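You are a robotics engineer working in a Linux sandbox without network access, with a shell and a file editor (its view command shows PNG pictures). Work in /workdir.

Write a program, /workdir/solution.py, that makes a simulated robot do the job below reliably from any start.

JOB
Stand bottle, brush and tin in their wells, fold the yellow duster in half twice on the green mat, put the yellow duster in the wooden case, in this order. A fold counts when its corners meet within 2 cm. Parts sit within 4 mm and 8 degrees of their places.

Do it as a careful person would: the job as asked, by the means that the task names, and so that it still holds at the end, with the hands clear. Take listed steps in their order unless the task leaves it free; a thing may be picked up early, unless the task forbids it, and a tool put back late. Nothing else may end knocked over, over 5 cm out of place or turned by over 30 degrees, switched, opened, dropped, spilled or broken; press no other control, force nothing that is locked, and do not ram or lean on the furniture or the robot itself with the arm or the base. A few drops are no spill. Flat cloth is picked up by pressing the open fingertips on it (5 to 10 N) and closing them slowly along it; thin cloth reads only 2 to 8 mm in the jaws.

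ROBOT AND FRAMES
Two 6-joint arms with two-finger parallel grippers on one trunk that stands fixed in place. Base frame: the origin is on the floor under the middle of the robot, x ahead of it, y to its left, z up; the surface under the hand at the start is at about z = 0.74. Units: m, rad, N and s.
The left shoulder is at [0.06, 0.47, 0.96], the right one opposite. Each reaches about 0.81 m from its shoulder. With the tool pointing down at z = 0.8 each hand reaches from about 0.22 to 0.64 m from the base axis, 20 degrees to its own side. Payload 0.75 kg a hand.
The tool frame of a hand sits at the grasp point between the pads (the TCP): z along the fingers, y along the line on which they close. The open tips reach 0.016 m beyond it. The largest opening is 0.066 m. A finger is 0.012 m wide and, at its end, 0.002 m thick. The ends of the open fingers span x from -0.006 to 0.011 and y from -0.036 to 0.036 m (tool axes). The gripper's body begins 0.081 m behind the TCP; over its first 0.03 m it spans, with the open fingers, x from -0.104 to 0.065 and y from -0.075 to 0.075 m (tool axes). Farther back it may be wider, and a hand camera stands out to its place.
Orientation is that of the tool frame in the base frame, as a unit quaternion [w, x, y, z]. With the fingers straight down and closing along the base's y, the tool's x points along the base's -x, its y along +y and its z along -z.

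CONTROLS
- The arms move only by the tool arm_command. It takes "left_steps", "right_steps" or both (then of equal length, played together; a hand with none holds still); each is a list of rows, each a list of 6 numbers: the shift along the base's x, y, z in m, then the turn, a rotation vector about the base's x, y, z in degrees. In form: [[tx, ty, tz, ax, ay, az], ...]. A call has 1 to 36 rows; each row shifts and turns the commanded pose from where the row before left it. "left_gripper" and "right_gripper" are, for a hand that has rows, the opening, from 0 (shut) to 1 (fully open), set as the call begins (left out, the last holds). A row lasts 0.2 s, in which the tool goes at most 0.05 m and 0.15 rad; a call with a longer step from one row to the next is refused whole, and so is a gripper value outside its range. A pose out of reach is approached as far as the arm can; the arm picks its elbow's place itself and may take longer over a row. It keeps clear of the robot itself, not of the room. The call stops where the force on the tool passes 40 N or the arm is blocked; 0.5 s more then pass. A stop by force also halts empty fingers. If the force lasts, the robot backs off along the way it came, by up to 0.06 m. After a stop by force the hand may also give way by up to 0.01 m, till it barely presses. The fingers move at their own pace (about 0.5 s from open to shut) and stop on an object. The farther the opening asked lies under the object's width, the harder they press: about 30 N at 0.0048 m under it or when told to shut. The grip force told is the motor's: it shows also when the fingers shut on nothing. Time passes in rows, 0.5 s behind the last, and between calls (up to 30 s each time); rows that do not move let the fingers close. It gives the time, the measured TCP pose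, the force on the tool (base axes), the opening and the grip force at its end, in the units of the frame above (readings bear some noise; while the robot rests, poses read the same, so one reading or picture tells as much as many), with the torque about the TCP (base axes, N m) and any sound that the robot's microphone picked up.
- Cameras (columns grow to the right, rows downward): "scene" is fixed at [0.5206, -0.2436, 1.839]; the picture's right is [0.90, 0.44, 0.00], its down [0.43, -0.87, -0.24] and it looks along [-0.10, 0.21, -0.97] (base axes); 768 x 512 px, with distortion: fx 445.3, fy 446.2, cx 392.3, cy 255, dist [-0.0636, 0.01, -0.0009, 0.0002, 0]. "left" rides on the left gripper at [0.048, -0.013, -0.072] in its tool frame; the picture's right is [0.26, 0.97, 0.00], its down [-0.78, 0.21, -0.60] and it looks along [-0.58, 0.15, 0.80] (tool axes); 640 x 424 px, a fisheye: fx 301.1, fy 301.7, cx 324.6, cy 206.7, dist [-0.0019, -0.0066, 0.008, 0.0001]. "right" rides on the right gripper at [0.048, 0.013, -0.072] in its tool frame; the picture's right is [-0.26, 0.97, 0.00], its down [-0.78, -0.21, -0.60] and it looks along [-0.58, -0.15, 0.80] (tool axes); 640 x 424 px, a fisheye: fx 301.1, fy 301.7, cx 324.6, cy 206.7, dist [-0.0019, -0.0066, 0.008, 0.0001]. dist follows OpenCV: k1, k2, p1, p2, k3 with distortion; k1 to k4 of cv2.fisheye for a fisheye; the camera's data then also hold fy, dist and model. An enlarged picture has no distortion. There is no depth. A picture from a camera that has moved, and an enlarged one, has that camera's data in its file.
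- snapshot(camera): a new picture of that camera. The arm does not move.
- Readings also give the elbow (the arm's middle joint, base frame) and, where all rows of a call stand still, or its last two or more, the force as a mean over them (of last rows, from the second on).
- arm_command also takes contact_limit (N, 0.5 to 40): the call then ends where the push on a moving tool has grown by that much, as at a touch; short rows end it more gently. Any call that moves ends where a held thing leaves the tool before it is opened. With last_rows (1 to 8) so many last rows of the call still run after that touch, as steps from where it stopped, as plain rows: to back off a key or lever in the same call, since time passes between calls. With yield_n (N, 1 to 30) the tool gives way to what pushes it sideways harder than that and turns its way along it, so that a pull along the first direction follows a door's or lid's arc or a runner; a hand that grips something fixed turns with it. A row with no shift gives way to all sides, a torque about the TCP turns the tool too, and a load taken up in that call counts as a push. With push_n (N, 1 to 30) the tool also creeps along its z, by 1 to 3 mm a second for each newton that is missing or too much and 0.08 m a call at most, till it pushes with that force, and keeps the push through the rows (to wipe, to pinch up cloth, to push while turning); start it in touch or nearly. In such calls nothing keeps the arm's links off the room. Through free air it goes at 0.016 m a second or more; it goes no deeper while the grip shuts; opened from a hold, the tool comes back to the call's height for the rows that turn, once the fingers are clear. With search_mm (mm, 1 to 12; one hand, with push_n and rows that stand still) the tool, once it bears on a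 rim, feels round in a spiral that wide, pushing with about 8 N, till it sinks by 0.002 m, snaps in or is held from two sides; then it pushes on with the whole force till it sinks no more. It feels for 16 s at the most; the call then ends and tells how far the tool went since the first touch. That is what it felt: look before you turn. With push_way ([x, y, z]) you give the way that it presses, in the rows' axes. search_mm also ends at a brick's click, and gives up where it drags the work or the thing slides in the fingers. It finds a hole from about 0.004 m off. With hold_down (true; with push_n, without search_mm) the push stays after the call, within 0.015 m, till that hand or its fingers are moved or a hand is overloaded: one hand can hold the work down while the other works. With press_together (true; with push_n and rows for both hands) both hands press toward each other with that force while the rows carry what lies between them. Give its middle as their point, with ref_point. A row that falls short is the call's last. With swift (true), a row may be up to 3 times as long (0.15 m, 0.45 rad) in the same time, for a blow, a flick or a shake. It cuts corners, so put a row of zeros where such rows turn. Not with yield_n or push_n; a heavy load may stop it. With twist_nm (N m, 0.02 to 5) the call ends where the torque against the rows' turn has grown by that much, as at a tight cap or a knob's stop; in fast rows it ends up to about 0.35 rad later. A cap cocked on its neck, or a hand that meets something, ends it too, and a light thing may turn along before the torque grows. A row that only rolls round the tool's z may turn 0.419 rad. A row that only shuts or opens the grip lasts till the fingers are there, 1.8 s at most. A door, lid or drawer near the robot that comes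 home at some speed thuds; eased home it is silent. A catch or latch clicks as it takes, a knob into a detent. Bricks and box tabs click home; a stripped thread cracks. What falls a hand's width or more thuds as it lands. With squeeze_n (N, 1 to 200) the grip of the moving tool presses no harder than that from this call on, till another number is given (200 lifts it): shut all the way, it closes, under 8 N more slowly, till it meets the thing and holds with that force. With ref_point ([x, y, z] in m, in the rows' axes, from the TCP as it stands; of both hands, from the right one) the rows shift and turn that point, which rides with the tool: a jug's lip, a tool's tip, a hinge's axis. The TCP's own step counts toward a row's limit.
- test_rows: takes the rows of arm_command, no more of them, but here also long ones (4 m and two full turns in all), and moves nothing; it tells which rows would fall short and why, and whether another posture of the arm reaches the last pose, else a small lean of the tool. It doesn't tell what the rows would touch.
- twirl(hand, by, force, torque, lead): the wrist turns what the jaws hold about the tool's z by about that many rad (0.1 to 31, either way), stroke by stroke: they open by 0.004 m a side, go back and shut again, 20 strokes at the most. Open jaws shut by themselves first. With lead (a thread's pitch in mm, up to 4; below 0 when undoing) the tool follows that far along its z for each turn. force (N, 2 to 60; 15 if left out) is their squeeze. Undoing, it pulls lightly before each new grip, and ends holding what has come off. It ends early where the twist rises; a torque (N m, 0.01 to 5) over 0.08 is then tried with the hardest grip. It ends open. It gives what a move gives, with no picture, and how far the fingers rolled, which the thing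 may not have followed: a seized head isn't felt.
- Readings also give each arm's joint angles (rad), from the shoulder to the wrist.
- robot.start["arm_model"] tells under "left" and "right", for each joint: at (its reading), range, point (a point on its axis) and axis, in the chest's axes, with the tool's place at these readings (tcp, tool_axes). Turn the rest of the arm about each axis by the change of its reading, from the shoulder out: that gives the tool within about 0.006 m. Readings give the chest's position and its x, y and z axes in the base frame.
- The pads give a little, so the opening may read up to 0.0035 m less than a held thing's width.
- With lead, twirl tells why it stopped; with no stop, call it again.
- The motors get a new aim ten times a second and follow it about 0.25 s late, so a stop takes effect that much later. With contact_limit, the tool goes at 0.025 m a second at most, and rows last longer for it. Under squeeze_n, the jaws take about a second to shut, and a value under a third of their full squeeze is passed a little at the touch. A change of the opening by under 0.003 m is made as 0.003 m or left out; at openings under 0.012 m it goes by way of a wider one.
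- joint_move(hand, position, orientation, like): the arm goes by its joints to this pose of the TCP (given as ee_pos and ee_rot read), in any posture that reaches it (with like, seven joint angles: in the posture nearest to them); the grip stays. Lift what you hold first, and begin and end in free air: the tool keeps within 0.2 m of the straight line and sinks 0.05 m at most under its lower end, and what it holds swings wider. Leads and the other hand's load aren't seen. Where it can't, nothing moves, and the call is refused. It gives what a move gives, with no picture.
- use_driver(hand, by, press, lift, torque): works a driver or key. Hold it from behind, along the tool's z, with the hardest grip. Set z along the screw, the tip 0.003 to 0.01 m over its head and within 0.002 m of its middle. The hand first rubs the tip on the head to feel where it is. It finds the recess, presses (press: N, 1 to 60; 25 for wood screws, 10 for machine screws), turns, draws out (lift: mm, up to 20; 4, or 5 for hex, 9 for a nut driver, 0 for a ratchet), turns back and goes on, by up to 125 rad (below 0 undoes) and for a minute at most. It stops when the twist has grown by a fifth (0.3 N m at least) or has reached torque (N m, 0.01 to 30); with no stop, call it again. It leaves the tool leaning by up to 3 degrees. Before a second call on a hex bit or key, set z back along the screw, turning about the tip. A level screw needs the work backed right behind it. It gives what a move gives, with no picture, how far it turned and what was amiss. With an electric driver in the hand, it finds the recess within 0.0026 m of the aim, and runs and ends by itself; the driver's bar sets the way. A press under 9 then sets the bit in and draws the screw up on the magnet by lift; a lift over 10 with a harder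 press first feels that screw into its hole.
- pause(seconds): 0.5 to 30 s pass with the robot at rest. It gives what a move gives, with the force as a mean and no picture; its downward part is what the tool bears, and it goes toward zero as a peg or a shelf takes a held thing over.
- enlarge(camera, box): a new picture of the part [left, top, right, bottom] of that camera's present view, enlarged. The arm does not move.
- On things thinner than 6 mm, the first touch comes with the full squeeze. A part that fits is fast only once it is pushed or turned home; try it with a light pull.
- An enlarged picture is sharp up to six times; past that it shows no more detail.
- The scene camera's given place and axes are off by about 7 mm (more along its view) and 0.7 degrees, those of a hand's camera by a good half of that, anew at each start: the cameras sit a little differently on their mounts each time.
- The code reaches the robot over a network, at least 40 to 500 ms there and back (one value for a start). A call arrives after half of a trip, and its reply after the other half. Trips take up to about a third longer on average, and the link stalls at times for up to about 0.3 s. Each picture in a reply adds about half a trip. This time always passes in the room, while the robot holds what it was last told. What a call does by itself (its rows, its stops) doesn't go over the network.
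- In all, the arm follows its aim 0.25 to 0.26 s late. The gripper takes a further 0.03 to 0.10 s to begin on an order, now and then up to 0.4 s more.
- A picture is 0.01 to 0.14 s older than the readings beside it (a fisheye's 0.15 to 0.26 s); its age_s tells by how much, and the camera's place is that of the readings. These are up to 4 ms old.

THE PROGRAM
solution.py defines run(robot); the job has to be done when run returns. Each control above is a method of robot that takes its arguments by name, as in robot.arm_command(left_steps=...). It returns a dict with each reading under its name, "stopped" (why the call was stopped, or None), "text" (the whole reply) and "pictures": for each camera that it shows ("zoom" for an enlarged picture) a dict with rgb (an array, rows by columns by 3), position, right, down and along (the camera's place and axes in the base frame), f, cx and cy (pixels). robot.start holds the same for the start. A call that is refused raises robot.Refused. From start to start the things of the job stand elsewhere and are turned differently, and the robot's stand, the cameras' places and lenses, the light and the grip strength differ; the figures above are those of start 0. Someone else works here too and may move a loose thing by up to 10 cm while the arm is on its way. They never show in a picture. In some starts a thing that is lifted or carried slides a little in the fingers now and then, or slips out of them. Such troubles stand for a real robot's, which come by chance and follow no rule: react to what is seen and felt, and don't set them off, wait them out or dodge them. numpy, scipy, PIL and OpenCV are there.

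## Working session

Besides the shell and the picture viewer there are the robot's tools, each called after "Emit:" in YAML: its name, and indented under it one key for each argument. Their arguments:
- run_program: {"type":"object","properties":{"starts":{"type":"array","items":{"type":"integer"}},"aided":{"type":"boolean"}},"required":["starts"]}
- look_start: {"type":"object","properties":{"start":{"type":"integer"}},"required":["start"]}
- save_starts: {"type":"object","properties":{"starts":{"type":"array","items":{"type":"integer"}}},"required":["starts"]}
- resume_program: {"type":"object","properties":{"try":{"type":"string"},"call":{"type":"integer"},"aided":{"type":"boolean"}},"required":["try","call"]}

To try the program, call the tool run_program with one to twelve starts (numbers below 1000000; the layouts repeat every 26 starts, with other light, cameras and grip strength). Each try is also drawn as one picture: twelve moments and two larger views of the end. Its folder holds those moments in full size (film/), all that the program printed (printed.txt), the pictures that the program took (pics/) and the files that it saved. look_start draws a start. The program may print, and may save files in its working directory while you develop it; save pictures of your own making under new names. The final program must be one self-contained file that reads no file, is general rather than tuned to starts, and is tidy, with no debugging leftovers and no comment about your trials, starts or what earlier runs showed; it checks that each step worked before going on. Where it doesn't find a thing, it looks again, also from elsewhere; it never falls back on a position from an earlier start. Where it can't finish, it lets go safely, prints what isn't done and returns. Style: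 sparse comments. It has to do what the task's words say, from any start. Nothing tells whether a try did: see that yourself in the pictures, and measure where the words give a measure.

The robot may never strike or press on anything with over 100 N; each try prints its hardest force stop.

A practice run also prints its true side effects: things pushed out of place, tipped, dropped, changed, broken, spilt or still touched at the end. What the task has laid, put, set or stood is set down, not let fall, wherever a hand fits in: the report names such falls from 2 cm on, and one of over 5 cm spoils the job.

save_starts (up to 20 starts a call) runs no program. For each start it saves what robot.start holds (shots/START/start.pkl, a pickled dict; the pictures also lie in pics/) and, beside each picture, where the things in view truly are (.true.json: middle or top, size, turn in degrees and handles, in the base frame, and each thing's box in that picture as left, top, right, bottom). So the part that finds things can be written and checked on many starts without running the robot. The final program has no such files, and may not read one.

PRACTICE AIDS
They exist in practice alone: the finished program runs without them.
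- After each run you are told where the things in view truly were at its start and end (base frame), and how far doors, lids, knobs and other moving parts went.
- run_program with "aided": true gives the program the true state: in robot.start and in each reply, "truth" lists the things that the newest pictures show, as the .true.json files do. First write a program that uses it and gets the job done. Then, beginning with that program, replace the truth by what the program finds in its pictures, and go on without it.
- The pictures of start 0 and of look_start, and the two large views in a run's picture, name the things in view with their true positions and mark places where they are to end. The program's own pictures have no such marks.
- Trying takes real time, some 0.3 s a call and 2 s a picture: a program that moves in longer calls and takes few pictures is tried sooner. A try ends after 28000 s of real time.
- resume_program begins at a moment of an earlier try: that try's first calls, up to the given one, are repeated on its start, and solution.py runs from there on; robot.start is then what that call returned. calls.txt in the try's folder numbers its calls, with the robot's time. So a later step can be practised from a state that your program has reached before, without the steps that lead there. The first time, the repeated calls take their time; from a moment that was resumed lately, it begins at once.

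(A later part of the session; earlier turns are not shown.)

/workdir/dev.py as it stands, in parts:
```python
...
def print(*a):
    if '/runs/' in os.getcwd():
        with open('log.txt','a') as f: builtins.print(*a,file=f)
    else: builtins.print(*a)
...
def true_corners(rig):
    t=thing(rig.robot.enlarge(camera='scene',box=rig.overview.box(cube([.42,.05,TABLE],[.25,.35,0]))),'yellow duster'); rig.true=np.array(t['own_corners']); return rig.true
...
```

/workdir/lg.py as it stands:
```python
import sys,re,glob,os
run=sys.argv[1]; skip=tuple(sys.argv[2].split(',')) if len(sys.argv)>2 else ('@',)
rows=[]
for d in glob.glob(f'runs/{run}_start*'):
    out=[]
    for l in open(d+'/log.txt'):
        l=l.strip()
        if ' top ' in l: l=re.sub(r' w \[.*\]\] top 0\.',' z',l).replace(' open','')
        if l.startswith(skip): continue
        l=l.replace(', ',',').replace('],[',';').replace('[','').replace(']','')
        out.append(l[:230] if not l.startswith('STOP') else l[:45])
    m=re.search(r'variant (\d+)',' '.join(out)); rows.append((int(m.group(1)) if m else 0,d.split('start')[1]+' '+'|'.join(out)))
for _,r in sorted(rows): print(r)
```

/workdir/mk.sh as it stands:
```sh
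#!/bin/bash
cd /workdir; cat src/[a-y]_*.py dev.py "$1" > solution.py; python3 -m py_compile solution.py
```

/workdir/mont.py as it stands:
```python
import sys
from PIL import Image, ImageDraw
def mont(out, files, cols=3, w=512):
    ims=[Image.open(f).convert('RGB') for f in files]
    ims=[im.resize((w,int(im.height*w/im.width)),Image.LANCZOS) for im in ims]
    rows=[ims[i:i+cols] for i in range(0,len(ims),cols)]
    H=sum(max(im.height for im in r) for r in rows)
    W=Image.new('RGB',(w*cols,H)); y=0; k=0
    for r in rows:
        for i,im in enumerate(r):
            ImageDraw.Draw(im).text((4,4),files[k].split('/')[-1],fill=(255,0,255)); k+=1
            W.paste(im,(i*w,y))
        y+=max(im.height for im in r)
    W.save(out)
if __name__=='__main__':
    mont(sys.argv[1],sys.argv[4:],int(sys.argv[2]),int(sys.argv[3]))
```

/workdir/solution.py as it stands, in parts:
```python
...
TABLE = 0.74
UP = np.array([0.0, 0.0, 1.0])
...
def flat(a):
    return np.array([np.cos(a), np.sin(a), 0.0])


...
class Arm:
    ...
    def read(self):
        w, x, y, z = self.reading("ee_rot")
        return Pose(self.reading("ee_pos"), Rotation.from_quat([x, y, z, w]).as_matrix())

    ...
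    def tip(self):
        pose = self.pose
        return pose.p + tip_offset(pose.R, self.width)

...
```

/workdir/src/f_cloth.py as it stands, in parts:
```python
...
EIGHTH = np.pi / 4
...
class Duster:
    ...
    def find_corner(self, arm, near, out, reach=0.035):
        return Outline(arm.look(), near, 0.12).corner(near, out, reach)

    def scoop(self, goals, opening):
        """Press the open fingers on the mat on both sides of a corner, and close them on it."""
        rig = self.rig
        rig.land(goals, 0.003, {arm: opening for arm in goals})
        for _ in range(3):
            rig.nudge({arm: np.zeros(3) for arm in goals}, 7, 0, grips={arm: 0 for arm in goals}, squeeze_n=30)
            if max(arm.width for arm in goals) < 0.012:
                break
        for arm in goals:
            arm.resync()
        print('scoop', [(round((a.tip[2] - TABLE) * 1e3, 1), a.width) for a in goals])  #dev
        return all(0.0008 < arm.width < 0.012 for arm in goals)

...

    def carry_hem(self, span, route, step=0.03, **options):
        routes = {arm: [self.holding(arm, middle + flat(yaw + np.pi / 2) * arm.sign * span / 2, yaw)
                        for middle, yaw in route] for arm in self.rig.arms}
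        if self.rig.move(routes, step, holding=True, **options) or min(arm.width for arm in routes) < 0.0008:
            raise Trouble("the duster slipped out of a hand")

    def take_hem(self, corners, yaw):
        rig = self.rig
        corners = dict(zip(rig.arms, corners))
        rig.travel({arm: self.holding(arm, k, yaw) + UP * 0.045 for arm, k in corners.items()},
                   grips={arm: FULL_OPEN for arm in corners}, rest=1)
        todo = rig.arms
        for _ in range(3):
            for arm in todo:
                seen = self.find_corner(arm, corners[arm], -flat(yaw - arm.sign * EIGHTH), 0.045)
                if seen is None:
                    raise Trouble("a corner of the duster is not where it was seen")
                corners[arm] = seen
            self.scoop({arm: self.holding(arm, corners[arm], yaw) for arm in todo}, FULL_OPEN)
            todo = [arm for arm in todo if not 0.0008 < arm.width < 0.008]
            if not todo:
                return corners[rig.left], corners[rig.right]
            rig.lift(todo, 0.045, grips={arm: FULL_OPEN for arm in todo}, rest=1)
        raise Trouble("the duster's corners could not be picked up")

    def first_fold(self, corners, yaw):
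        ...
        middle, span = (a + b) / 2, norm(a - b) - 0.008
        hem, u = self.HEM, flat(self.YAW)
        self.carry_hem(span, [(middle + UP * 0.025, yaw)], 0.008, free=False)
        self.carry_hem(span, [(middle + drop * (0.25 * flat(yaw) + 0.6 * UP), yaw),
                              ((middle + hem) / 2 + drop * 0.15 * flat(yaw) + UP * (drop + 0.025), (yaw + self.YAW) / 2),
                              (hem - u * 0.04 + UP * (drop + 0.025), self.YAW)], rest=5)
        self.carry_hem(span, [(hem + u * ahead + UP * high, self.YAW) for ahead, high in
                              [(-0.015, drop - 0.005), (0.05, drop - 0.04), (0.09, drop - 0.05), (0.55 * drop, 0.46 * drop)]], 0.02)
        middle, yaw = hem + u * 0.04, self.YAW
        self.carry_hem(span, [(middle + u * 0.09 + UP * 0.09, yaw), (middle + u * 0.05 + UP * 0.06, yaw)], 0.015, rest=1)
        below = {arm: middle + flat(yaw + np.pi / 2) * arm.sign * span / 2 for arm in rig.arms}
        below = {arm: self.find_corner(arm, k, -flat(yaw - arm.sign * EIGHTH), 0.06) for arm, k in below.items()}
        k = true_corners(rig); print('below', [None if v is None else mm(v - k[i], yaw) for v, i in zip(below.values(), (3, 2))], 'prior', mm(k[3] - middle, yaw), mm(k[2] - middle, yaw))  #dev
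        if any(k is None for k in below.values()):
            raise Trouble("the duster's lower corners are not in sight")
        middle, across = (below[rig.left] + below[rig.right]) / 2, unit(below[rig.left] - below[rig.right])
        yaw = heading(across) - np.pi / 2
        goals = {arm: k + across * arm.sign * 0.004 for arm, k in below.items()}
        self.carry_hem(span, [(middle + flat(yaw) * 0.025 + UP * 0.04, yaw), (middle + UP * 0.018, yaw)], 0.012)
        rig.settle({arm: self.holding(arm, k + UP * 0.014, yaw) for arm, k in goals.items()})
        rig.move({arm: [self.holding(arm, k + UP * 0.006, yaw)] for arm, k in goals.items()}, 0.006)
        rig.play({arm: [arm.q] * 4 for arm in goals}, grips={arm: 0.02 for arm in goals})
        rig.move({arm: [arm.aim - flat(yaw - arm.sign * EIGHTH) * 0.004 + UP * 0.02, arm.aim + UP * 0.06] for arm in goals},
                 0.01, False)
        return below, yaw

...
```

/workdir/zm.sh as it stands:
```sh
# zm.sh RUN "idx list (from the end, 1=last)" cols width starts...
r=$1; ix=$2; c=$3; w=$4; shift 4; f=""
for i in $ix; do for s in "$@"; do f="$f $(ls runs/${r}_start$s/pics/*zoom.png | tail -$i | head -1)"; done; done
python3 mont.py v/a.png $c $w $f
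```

Emit:
run_program:
  starts: [2,8,10,3,13,22,28,34,36,29,39,48]
  aided: true

```text
start 2: the program crashed; ended at 49 s after 23 calls; force stops 0; side effects: rc cloth is still touched; picture: runs/035_start2/film.png
truly, at the start (base frame, m): fluid bottle middle [0.62, 0.411, 0.782], turned -1.0 degrees; record brush middle [0.516, 0.405, 0.759], turned -2.0 degrees; putty tin middle [0.314, 0.382, 0.757], turned -145.0 degrees; yellow duster middle [0.555, -0.097, 0.74], its own corners [[0.384, 0.004, 0.741], [0.474, -0.271, 0.741], [0.717, -0.196, 0.741], [0.627, 0.078, 0.743]], 100% lying open; green mat top [0.435, 0.07, 0.74], turned 90.0 degrees; wooden case top [0.496, 0.21, 0.745], turned -90.0 degrees
truly, at the end (base frame, m): fluid bottle middle [0.62, 0.411, 0.782], turned -1.0 degrees; record brush middle [0.462, 0.5, 0.759], turned 0.0 degrees; yellow duster middle [0.467, 0.029, 0.759], its own corners [[0.348, 0.102, 0.805], [0.545, -0.086, 0.8], [0.513, -0.125, 0.741], [0.311, 0.082, 0.741]], 58% lying open; wooden case top [0.391, 0.379, 0.745], turned -90.0 degrees; wooden case middle [0.42, 0.38, 0.755], turned -90.0 degrees; scrap tray middle [0.49, -0.4, 0.752], turned -90.0 degrees
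Traceback (most recent call last):
  File "solution.py", line 1044, in run
    below,yaw=d.first_fold(k,yaw); gaps(rig,'e1',yaw,[(0,3),(1,2)])
              ~~~~~~~~~~~~^^^^^^^
  File "solution.py", line 908, in first_fold
    raise Trouble("the duster's lower corners are not in sight")
<run_path>.Trouble: the duster's lower corners are not in sight

start 8: the program crashed; ended at 44 s after 23 calls; force stops 0; side effects: rc cloth is still touched; picture: runs/035_start8/film.png
truly, at the start (base frame, m): fluid bottle middle [0.702, 0.256, 0.782], turned 22.0 degrees; record brush middle [0.578, 0.409, 0.759], turned -168.0 degrees; putty tin middle [0.467, 0.426, 0.757], turned 88.0 degrees; yellow duster middle [0.501, -0.119, 0.74], its own corners [[0.337, -0.006, 0.741], [0.408, -0.287, 0.741], [0.655, -0.23, 0.741], [0.584, 0.051, 0.743]], 100% lying open; green mat top [0.435, 0.07, 0.74], turned 90.0 degrees; wooden case top [0.496, 0.21, 0.745], turned -90.0 degrees; wooden case middle [0.525, 0.21, 0.755], turned -90.0 degrees
truly, at the end (base frame, m): fluid bottle middle [0.702, 0.256, 0.782], turned 22.0 degrees; record brush middle [0.538, 0.488, 0.759], turned 178.0 degrees; putty tin middle [0.449, 0.496, 0.757], turned 25.0 degrees; yellow duster middle [0.466, 0.026, 0.76], its own corners [[0.348, 0.104, 0.803], [0.543, -0.087, 0.806], [0.511, -0.13, 0.741], [0.309, 0.077, 0.741]], 58% lying open; wooden case top [0.391, 0.373, 0.745], turned -92.0 degrees; wooden case middle [0.42, 0.372, 0.755], turned -92.0 degrees; scrap tray middle [0.49, -0.4, 0.752], turned -90.0 degrees
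Traceback (most recent call last):
  File "solution.py", line 1044, in run
    below,yaw=d.first_fold(k,yaw); gaps(rig,'e1',yaw,[(0,3),(1,2)])
              ~~~~~~~~~~~~^^^^^^^
  File "solution.py", line 908, in first_fold
    raise Trouble("the duster's lower corners are not in sight")
<run_path>.Trouble: the duster's lower corners are not in sight

start 10: the program crashed; ended at 51 s after 23 calls; force stops 0; side effects: rc cloth is still touched; picture: runs/035_start10/film.png
truly, at the start (base frame, m): fluid bottle middle [0.644, 0.43, 0.782], turned 54.0 degrees; record brush middle [0.479, 0.422, 0.759], turned 15.0 degrees; putty tin middle [0.575, 0.385, 0.757], turned -39.0 degrees; yellow duster middle [0.55, -0.104, 0.74], its own corners [[0.44, 0.063, 0.741], [0.401, -0.224, 0.741], [0.651, -0.264, 0.741], [0.691, 0.022, 0.743]], 100% lying open; green mat top [0.435, 0.07, 0.74], turned 90.0 degrees; wooden case top [0.496, 0.21, 0.745], turned -90.0 degrees; wooden case middle [0.525, 0.21, 0.755], turned -90.0 degrees
truly, at the end (base frame, m): fluid bottle middle [0.644, 0.43, 0.782], turned 54.0 degrees; record brush middle [0.447, 0.488, 0.759], turned -1.0 degrees; putty tin middle [0.547, 0.491, 0.757], turned -147.0 degrees; yellow duster middle [0.462, 0.018, 0.76], its own corners [[0.345, 0.097, 0.806], [0.538, -0.101, 0.805], [0.498, -0.139, 0.741], [0.309, 0.08, 0.741]], 57% lying open; wooden case top [0.392, 0.368, 0.745], turned -91.0 degrees; wooden case middle [0.421, 0.368, 0.755], turned -91.0 degrees; scrap tray middle [0.49, -0.4, 0.752], turned -90.0 degrees
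Traceback (most recent call last):
  File "solution.py", line 1044, in run
    below,yaw=d.first_fold(k,yaw); gaps(rig,'e1',yaw,[(0,3),(1,2)])
              ~~~~~~~~~~~~^^^^^^^
  File "solution.py", line 908, in first_fold
    raise Trouble("the duster's lower corners are not in sight")
<run_path>.Trouble: the duster's lower corners are not in sight

start 3: the program crashed; ended at 53 s after 23 calls; force stops 0; side effects: rc cloth is still touched; picture: runs/035_start3/film.png
truly, at the start (base frame, m): fluid bottle middle [0.598, 0.371, 0.782], turned 158.0 degrees; record brush middle [0.685, 0.352, 0.759], turned 141.0 degrees; putty tin middle [0.308, 0.308, 0.757], turned 151.0 degrees; yellow duster middle [0.498, -0.175, 0.74], its own corners [[0.372, -0.02, 0.741], [0.362, -0.309, 0.741], [0.615, -0.323, 0.741], [0.625, -0.035, 0.743]], 100% lying open; green mat top [0.435, 0.02, 0.74], turned 90.0 degrees; wooden case top [0.496, 0.16, 0.745], turned -90.0 degrees
truly, at the end (base frame, m): fluid bottle middle [0.591, 0.422, 0.782], turned 92.0 degrees; record brush middle [0.685, 0.352, 0.759], turned 141.0 degrees; putty tin middle [0.268, 0.327, 0.757], turned -151.0 degrees; yellow duster middle [0.462, 0.004, 0.753], its own corners [[0.353, 0.101, 0.816], [0.54, -0.093, 0.81], [0.524, -0.153, 0.741], [0.3, 0.031, 0.741]], 64% lying open; green mat top [0.435, 0.02, 0.74], turned 90.0 degrees; wooden case top [0.389, 0.372, 0.745], turned -90.0 degrees; wooden case middle [0.418, 0.372, 0.755], turned -90.0 degrees; scrap tray middle [0.49, -0.45, 0.752], turned -90.0 degrees
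Traceback (most recent call last):
  File "solution.py", line 1044, in run
    below,yaw=d.first_fold(k,yaw); gaps(rig,'e1',yaw,[(0,3),(1,2)])
              ~~~~~~~~~~~~^^^^^^^
  File "solution.py", line 908, in first_fold
    raise Trouble("the duster's lower corners are not in sight")
<run_path>.Trouble: the duster's lower corners are not in sight

start 13: the program crashed; ended at 53 s after 23 calls; force stops 1, the hardest at 40 N; side effects: rc cloth is still touched; picture: runs/035_start13/film.png
truly, at the start (base frame, m): fluid bottle middle [0.661, 0.303, 0.782], turned -94.0 degrees; record brush middle [0.467, 0.367, 0.759], turned -27.0 degrees; putty tin middle [0.346, 0.286, 0.757], turned -169.0 degrees; yellow duster middle [0.499, -0.167, 0.74], its own corners [[0.367, -0.018, 0.741], [0.369, -0.307, 0.741], [0.622, -0.31, 0.741], [0.62, -0.021, 0.743]], 100% lying open; green mat top [0.435, 0.02, 0.74], turned 90.0 degrees; wooden case top [0.496, 0.16, 0.745], turned -90.0 degrees; wooden case middle [0.525, 0.16, 0.755], turned -90.0 degrees
truly, at the end (base frame, m): fluid bottle middle [0.661, 0.303, 0.782], turned -94.0 degrees; record brush middle [0.404, 0.514, 0.759], turned -24.0 degrees; putty tin middle [0.269, 0.323, 0.757], turned -55.0 degrees; yellow duster middle [0.463, 0.026, 0.76], its own corners [[0.345, 0.103, 0.805], [0.539, -0.094, 0.806], [0.503, -0.13, 0.741], [0.31, 0.086, 0.741]], 57% lying open; green mat top [0.435, 0.02, 0.74], turned 90.0 degrees; wooden case top [0.39, 0.374, 0.745], turned -90.0 degrees; wooden case middle [0.419, 0.374, 0.755], turned -90.0 degrees; scrap tray middle [0.49, -0.45, 0.752], turned -90.0 degrees
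Traceback (most recent call last):
  File "solution.py", line 1044, in run
    below,yaw=d.first_fold(k,yaw); gaps(rig,'e1',yaw,[(0,3),(1,2)])
              ~~~~~~~~~~~~^^^^^^^
  File "solution.py", line 908, in first_fold
    raise Trouble("the duster's lower corners are not in sight")
<run_path>.Trouble: the duster's lower corners are not in sight

start 22: the program crashed; ended at 46 s after 23 calls; force stops 0; side effects: rc cloth is still touched; picture: runs/035_start22/film.png
truly, at the start (base frame, m): fluid bottle middle [0.701, 0.239, 0.782], turned -169.0 degrees; record brush middle [0.372, 0.361, 0.759], turned 133.0 degrees; putty tin middle [0.455, 0.34, 0.757], turned 44.0 degrees; yellow duster middle [0.549, -0.145, 0.74], its own corners [[0.435, 0.018, 0.741], [0.403, -0.27, 0.741], [0.655, -0.303, 0.741], [0.686, -0.015, 0.743]], 100% lying open; green mat top [0.435, 0.02, 0.74], turned 90.0 degrees; wooden case top [0.496, 0.16, 0.745], turned -90.0 degrees; wooden case middle [0.525, 0.16, 0.755], turned -90.0 degrees
truly, at the end (base frame, m): fluid bottle middle [0.701, 0.239, 0.782], turned -169.0 degrees; record brush middle [0.311, 0.52, 0.759], turned 126.0 degrees; putty tin middle [0.424, 0.498, 0.757], turned -77.0 degrees; yellow duster middle [0.47, 0.025, 0.759], its own corners [[0.349, 0.1, 0.802], [0.545, -0.09, 0.809], [0.496, -0.133, 0.741], [0.322, 0.097, 0.741]], 57% lying open; green mat top [0.435, 0.02, 0.74], turned 90.0 degrees; wooden case top [0.394, 0.373, 0.745], turned -91.0 degrees; wooden case middle [0.423, 0.373, 0.755], turned -91.0 degrees; scrap tray middle [0.49, -0.45, 0.752], turned -90.0 degrees
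Traceback (most recent call last):
  File "solution.py", line 1044, in run
    below,yaw=d.first_fold(k,yaw); gaps(rig,'e1',yaw,[(0,3),(1,2)])
              ~~~~~~~~~~~~^^^^^^^
  File "solution.py", line 908, in first_fold
    raise Trouble("the duster's lower corners are not in sight")
<run_path>.Trouble: the duster's lower corners are not in sight

start 28: the program crashed; ended at 39 s after 19 calls; force stops 0; side effects: rc cloth is still touched; picture: runs/035_start28/film.png
truly, at the start (base frame, m): fluid bottle middle [0.62, 0.411, 0.782], turned -1.0 degrees; record brush middle [0.516, 0.405, 0.759], turned -2.0 degrees; putty tin middle [0.314, 0.382, 0.757], turned -145.0 degrees; yellow duster middle [0.555, -0.097, 0.74], its own corners [[0.384, 0.004, 0.741], [0.474, -0.27, 0.741], [0.717, -0.196, 0.741], [0.627, 0.078, 0.743]], 100% lying open; green mat top [0.435, 0.07, 0.74], turned 90.0 degrees; wooden case top [0.496, 0.21, 0.745], turned -90.0 degrees; wooden case middle [0.525, 0.21, 0.755], turned -90.0 degrees
truly, at the end (base frame, m): fluid bottle middle [0.62, 0.411, 0.782], turned -1.0 degrees; record brush middle [0.466, 0.499, 0.759], turned 0.0 degrees; putty tin middle [0.267, 0.404, 0.757], turned -74.0 degrees; yellow duster middle [0.54, -0.097, 0.741], its own corners [[0.386, 0.002, 0.754], [0.436, -0.248, 0.741], [0.687, -0.211, 0.741], [0.614, 0.069, 0.743]], 94% lying open; green mat top [0.435, 0.07, 0.74], turned 90.0 degrees; wooden case top [0.388, 0.379, 0.745], turned -90.0 degrees; scrap tray middle [0.49, -0.4, 0.752], turned -90.0 degrees; switch spacer middle [0.475, -0.568, 0.807], turned -90.0 degrees; switch spacer middle [0.475, -0.568, 0.783], turned -90.0 degrees; green wafer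 middle [0.475, -0.6, 0.795], turned -90.0 degrees; selector base middle [0.475, -0.6, 0.8], turned -90.0 degrees; switch spacer middle [0.475, -0.632, 0.807], turned -90.0 degrees; burnt wafer middle [0.61, -0.61, 0.743], turned -98.0 degrees; wooden case middle [0.417, 0.379, 0.755], turned -90.0 degrees
Traceback (most recent call last):
  File "solution.py", line 1044, in run
    below,yaw=d.first_fold(k,yaw); gaps(rig,'e1',yaw,[(0,3),(1,2)])
              ~~~~~~~~~~~~^^^^^^^
  File "solution.py", line 893, in first_fold
    a, b = self.take_hem(corners[:2], yaw)
           ~~~~~~~~~~~~~^^^^^^^^^^^^^^^^^^
  File "solution.py", line 880, in take_hem
    raise Trouble("a corner of the duster is not where it was seen")
<run_path>.Trouble: a corner of the duster is not where it was seen

start 34: the program crashed; ended at 49 s after 23 calls; force stops 0; side effects: rc cloth is still touched; picture: runs/035_start34/film.png
truly, at the start (base frame, m): fluid bottle middle [0.702, 0.256, 0.782], turned 22.0 degrees; record brush middle [0.578, 0.409, 0.759], turned -168.0 degrees; putty tin middle [0.467, 0.426, 0.757], turned 88.0 degrees; yellow duster middle [0.501, -0.119, 0.74], its own corners [[0.337, -0.006, 0.741], [0.408, -0.287, 0.741], [0.655, -0.23, 0.741], [0.584, 0.051, 0.743]], 100% lying open; green mat top [0.435, 0.07, 0.74], turned 90.0 degrees; wooden case top [0.496, 0.21, 0.745], turned -90.0 degrees; wooden case middle [0.525, 0.21, 0.755], turned -90.0 degrees
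truly, at the end (base frame, m): fluid bottle middle [0.702, 0.256, 0.782], turned 22.0 degrees; record brush middle [0.536, 0.488, 0.759], turned 178.0 degrees; putty tin middle [0.45, 0.496, 0.757], turned 27.0 degrees; yellow duster middle [0.464, 0.02, 0.758], its own corners [[0.35, 0.101, 0.812], [0.54, -0.087, 0.804], [0.509, -0.138, 0.741], [0.307, 0.069, 0.741]], 61% lying open; green mat top [0.435, 0.07, 0.74], turned 90.0 degrees; wooden case top [0.394, 0.373, 0.745], turned -92.0 degrees; wooden case middle [0.423, 0.372, 0.755], turned -92.0 degrees; scrap tray middle [0.49, -0.4, 0.752], turned -90.0 degrees
Traceback (most recent call last):
  File "solution.py", line 1044, in run
    below,yaw=d.first_fold(k,yaw); gaps(rig,'e1',yaw,[(0,3),(1,2)])
              ~~~~~~~~~~~~^^^^^^^
  File "solution.py", line 908, in first_fold
    raise Trouble("the duster's lower corners are not in sight")
<run_path>.Trouble: the duster's lower corners are not in sight

start 36: the program crashed; ended at 53 s after 23 calls; force stops 0; side effects: rc cloth is still touched; picture: runs/035_start36/film.png
truly, at the start (base frame, m): fluid bottle middle [0.644, 0.43, 0.782], turned 54.0 degrees; record brush middle [0.479, 0.422, 0.759], turned 15.0 degrees; putty tin middle [0.575, 0.385, 0.757], turned -39.0 degrees; yellow duster middle [0.55, -0.104, 0.74], its own corners [[0.44, 0.063, 0.741], [0.401, -0.224, 0.741], [0.651, -0.264, 0.741], [0.691, 0.022, 0.743]], 100% lying open; green mat top [0.435, 0.07, 0.74], turned 90.0 degrees; wooden case top [0.496, 0.21, 0.745], turned -90.0 degrees; wooden case middle [0.525, 0.21, 0.755], turned -90.0 degrees
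truly, at the end (base frame, m): fluid bottle middle [0.644, 0.43, 0.782], turned 54.0 degrees; record brush middle [0.447, 0.489, 0.759], turned -1.0 degrees; putty tin middle [0.546, 0.492, 0.757], turned -152.0 degrees; yellow duster middle [0.462, 0.019, 0.76], its own corners [[0.346, 0.098, 0.803], [0.539, -0.099, 0.802], [0.502, -0.137, 0.741], [0.308, 0.078, 0.741]], 57% lying open; wooden case top [0.39, 0.37, 0.745], turned -91.0 degrees; wooden case middle [0.419, 0.37, 0.755], turned -91.0 degrees; scrap tray middle [0.49, -0.4, 0.752], turned -90.0 degrees
Traceback (most recent call last):
  File "solution.py", line 1044, in run
    below,yaw=d.first_fold(k,yaw); gaps(rig,'e1',yaw,[(0,3),(1,2)])
              ~~~~~~~~~~~~^^^^^^^
  File "solution.py", line 908, in first_fold
    raise Trouble("the duster's lower corners are not in sight")
<run_path>.Trouble: the duster's lower corners are not in sight

start 29: the program crashed; ended at 51 s after 23 calls; force stops 0; side effects: rc cloth is still touched; picture: runs/035_start29/film.png
truly, at the start (base frame, m): fluid bottle middle [0.598, 0.371, 0.782], turned 158.0 degrees; record brush middle [0.685, 0.352, 0.759], turned 141.0 degrees; putty tin middle [0.308, 0.308, 0.757], turned 151.0 degrees; yellow duster middle [0.498, -0.175, 0.74], its own corners [[0.372, -0.02, 0.741], [0.362, -0.309, 0.741], [0.615, -0.323, 0.741], [0.625, -0.035, 0.743]], 100% lying open; green mat top [0.435, 0.02, 0.74], turned 90.0 degrees; wooden case top [0.496, 0.16, 0.745], turned -90.0 degrees
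truly, at the end (base frame, m): fluid bottle middle [0.591, 0.421, 0.782], turned 99.0 degrees; record brush middle [0.685, 0.352, 0.759], turned 141.0 degrees; putty tin middle [0.266, 0.327, 0.757], turned -154.0 degrees; yellow duster middle [0.459, 0.019, 0.755], its own corners [[0.348, 0.098, 0.81], [0.542, -0.098, 0.798], [0.49, -0.141, 0.741], [0.304, 0.081, 0.741]], 62% lying open; wooden case top [0.386, 0.375, 0.745], turned -90.0 degrees; wooden case middle [0.415, 0.375, 0.755], turned -90.0 degrees; scrap tray middle [0.49, -0.45, 0.752], turned -90.0 degrees
Traceback (most recent call last):
  File "solution.py", line 1044, in run
    below,yaw=d.first_fold(k,yaw); gaps(rig,'e1',yaw,[(0,3),(1,2)])
              ~~~~~~~~~~~~^^^^^^^
  File "solution.py", line 908, in first_fold
    raise Trouble("the duster's lower corners are not in sight")
<run_path>.Trouble: the duster's lower corners are not in sight

start 39: the program crashed; ended at 45 s after 24 calls; force stops 1, the hardest at 40 N; side effects: rc cloth is still touched; picture: runs/035_start39/film.png
truly, at the start (base frame, m): fluid bottle middle [0.661, 0.303, 0.782], turned -94.0 degrees; record brush middle [0.467, 0.367, 0.759], turned -27.0 degrees; putty tin middle [0.346, 0.286, 0.757], turned -169.0 degrees; yellow duster middle [0.499, -0.167, 0.74], its own corners [[0.367, -0.018, 0.741], [0.369, -0.307, 0.741], [0.622, -0.31, 0.741], [0.62, -0.021, 0.743]], 100% lying open; green mat top [0.435, 0.02, 0.74], turned 90.0 degrees; wooden case top [0.496, 0.16, 0.745], turned -90.0 degrees; wooden case middle [0.525, 0.16, 0.755], turned -90.0 degrees
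truly, at the end (base frame, m): fluid bottle middle [0.661, 0.303, 0.782], turned -94.0 degrees; record brush middle [0.406, 0.512, 0.759], turned -22.0 degrees; putty tin middle [0.269, 0.323, 0.757], turned -54.0 degrees; yellow duster middle [0.462, 0.028, 0.759], its own corners [[0.341, 0.098, 0.818], [0.54, -0.087, 0.812], [0.507, -0.128, 0.741], [0.309, 0.084, 0.741]], 58% lying open; green mat top [0.435, 0.02, 0.74], turned 90.0 degrees; wooden case top [0.39, 0.375, 0.745], turned -90.0 degrees; wooden case middle [0.419, 0.375, 0.755], turned -90.0 degrees; scrap tray middle [0.49, -0.45, 0.752], turned -90.0 degrees
Traceback (most recent call last):
  File "solution.py", line 1044, in run
    below,yaw=d.first_fold(k,yaw); gaps(rig,'e1',yaw,[(0,3),(1,2)])
              ~~~~~~~~~~~~^^^^^^^
  File "solution.py", line 908, in first_fold
    raise Trouble("the duster's lower corners are not in sight")
<run_path>.Trouble: the duster's lower corners are not in sight

start 48: the program crashed; ended at 49 s after 23 calls; force stops 0; side effects: rc cloth is still touched; picture: runs/035_start48/film.png
truly, at the start (base frame, m): fluid bottle middle [0.701, 0.239, 0.782], turned -169.0 degrees; record brush middle [0.372, 0.361, 0.759], turned 133.0 degrees; putty tin middle [0.455, 0.34, 0.757], turned 44.0 degrees; yellow duster middle [0.549, -0.145, 0.74], its own corners [[0.435, 0.018, 0.741], [0.403, -0.27, 0.741], [0.655, -0.303, 0.741], [0.686, -0.015, 0.743]], 100% lying open; green mat top [0.435, 0.02, 0.74], turned 90.0 degrees; wooden case top [0.496, 0.16, 0.745], turned -90.0 degrees; wooden case middle [0.525, 0.16, 0.755], turned -90.0 degrees
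truly, at the end (base frame, m): fluid bottle middle [0.701, 0.239, 0.782], turned -169.0 degrees; record brush middle [0.312, 0.522, 0.759], turned 118.0 degrees; putty tin middle [0.417, 0.498, 0.757], turned -50.0 degrees; yellow duster middle [0.471, 0.026, 0.759], its own corners [[0.351, 0.099, 0.81], [0.542, -0.094, 0.81], [0.498, -0.131, 0.741], [0.323, 0.099, 0.741]], 58% lying open; green mat top [0.435, 0.02, 0.74], turned 90.0 degrees; wooden case top [0.389, 0.373, 0.745], turned -91.0 degrees; wooden case middle [0.418, 0.373, 0.755], turned -91.0 degrees; scrap tray middle [0.49, -0.45, 0.752], turned -90.0 degrees
Traceback (most recent call last):
  File "solution.py", line 1044, in run
    below,yaw=d.first_fold(k,yaw); gaps(rig,'e1',yaw,[(0,3),(1,2)])
              ~~~~~~~~~~~~^^^^^^^
  File "solution.py", line 908, in first_fold
    raise Trouble("the duster's lower corners are not in sight")
<run_path>.Trouble: the duster's lower corners are not in sight
```

```bash
cd /workdir && python3 lg.py 035; bash zm.sh 035 "4 1" 6 260 2 3 28 29 8 13 34 39 10 22 36 48
```

```text
2 variant 0|scoop (np.float64(1.3),0.0017),(np.float64(-1.4),0.0023)|below None,None prior 13,148,1 9,-141,1
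8 variant 1|scoop (np.float64(-0.5),0.0017),(np.float64(-2.9),0.0017)|below None,None prior 8,146,1 5,-144,1
10 variant 2|scoop (np.float64(0.8),0.0032),(np.float64(-0.5),0.0022)|below None,None prior 10,148,1 -11,-141,1
3 variant 3|scoop (np.float64(-0.2),0.0017),(np.float64(0.1),0.0023)|below None,None prior -31,120,1 -3,-169,1
13 variant 4|STOP row 1 (right hand): the force on the too|scoop (np.float64(0.9),0.0017),(np.float64(0.1),0.0021)|below None,None prior 15,151,1 -1,-138,1
22 variant 5|scoop (np.float64(2.2),0.0018),(np.float64(-0.0),0.0016)|below None,None prior 31,151,1 -8,-135,1
28 variant 6|scoop (np.float64(0.6),0.0019),(np.float64(-0.8),0.0)
34 variant 7|scoop (np.float64(-1.3),0.0023),(np.float64(-2.7),0.0018)|below None,None prior 1,141,1 -3,-148,1
36 variant 8|scoop (np.float64(-0.7),0.0027),(np.float64(0.2),0.0016)|below None,None prior 8,147,1 -7,-142,1
29 variant 9|scoop (np.float64(-0.7),0.0017),(np.float64(-0.0),0.0023)|below None,None prior 7,152,1 -18,-136,1
39 variant 10|STOP row 1 (right hand): the force on the too|scoop (np.float64(1.2),0.0019),(np.float64(0.8),0.0015)|below None,None prior 13,151,1 3,-139,1
48 variant 11|scoop (np.float64(-0.1),0.0018),(np.float64(-0.5),0.0022)|below None,None prior 34,151,1 -5,-135,1
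```

```bash
cd /workdir && ls runs/035_start2/pics/*.png; python3 mont.py v/a.png 4 400 $(for s in 2 3 22 28; do ls runs/035_start$s/pics/*left.png | tail -1; done) $(for s in 2 3 22 28; do ls runs/035_start$s/pics/*right.png | tail -1; done)
```

```text
runs/035_start2/pics/000_left.png
runs/035_start2/pics/000_right.png
runs/035_start2/pics/000_scene.png
runs/035_start2/pics/012_zoom.png
runs/035_start2/pics/015_left.png
runs/035_start2/pics/016_right.png
runs/035_start2/pics/029_left.png
runs/035_start2/pics/030_right.png
runs/035_start2/pics/031_zoom.png
```

View /workdir/v/a.png

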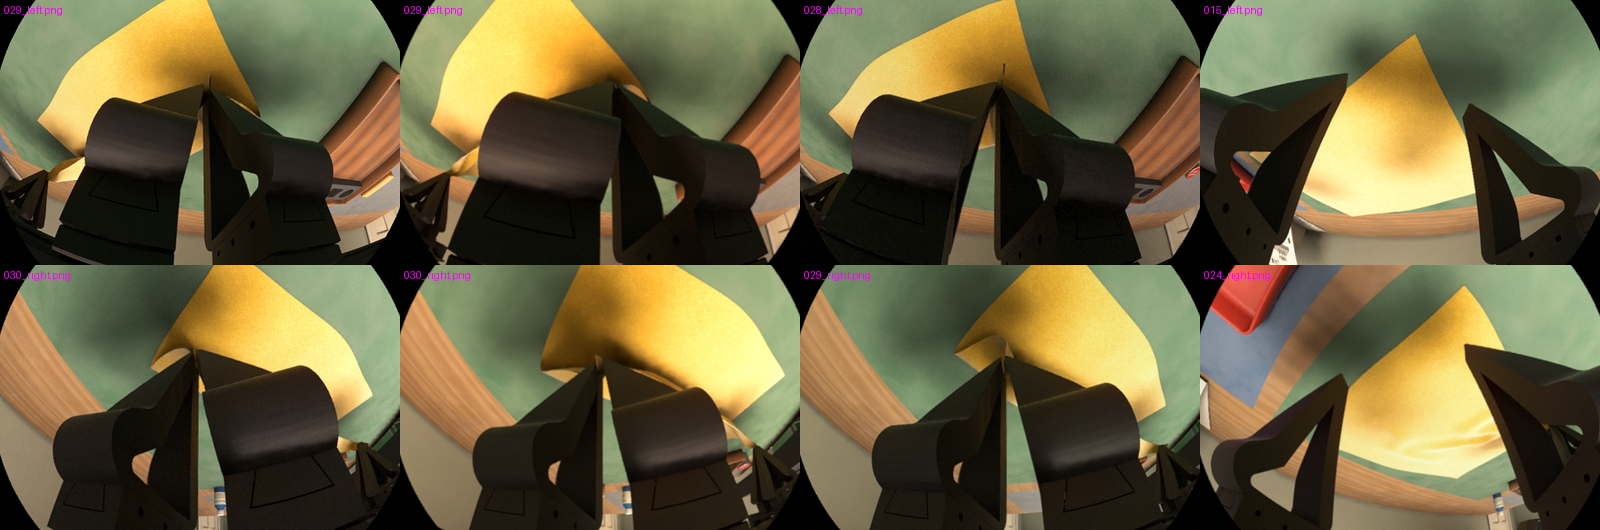

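```bash
cd /workdir && python3 - <<'EOF'
s=open('src/f_cloth.py').read()
s=s.replace("def carry_hem(self, span, route, step=0.03, **options):","def carry_hem(self, span, route, step=0.03, back=0.0, **options):")
s=s.replace("* arm.sign * span / 2, yaw)\n","* arm.sign * span / 2, yaw, back)\n")
a=s.index("        middle, yaw = hem + u * 0.04, self.YAW"); b=s.index("        k = true_corners(rig); print('below'")
s=s[:a]+'''        middle, yaw = hem + u * 0.046, self.YAW
        self.carry_hem(span, [(middle + u * 0.09 + UP * 0.09, yaw)], 0.015)
        for ahead in (0.025, 0.005):
            self.carry_hem(span, [(middle + u * ahead + UP * 0.05, yaw)], 0.015, back=0.3, rest=1)
            below = {arm: self.find_corner(arm, middle + np.cross(UP, u) * arm.sign * span / 2,
                                           -flat(yaw - arm.sign * EIGHTH), 0.07) for arm in rig.arms}
            if all(k is not None for k in below.values()):
                break
'''+s[b:]
s=s.replace("[(middle + flat(yaw) * 0.025 + UP * 0.04, yaw), (middle + UP * 0.018, yaw)]","[(middle + flat(yaw) * 0.01 + UP * 0.035, yaw), (middle + UP * 0.018, yaw)]")
s=s.replace("[(round((a.tip[2] - TABLE) * 1e3, 1), a.width) for a in goals]","['%.0f:%.1f' % ((a.tip[2] - TABLE) * 1e3, a.width * 1e3) for a in goals]")
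s=s.replace("arm.sign * EIGHTH), 0.045)","arm.sign * EIGHTH), 0.07)")
open('src/f_cloth.py','w').write(s)
open('tail.py','w').write('''
_run=run
def run(robot):
    import traceback
    try: _run(robot)
    except Exception as e: print('EXC',repr(e),[(f.name,f.lineno) for f in traceback.extract_tb(e.__traceback__)[-3:]])
''')
open('mk.sh','w').write('#!/bin/bash\ncd /workdir; cat src/[a-y]_*.py dev.py "$@" tail.py > solution.py; python3 -m py_compile solution.py\n')
EOF
./mk.sh e27.py; python3 mont.py v/a.png 3 500 runs/035_start28/pics/01[26]*.png runs/035_start28/pics/02*right.png; cat runs/035_start28/calls.txt | tail -12
```

```text
8 20.4 s arm_command
9 20.5 s enlarge
10 25.2 s arm_command
11 25.2 s snapshot
12 25.3 s snapshot
13 26.4 s arm_command
14 28.4 s arm_command
15 29.9 s arm_command
16 36.7 s arm_command
17 38.1 s arm_command
18 39.2 s arm_command
19 39.3 s snapshot
```

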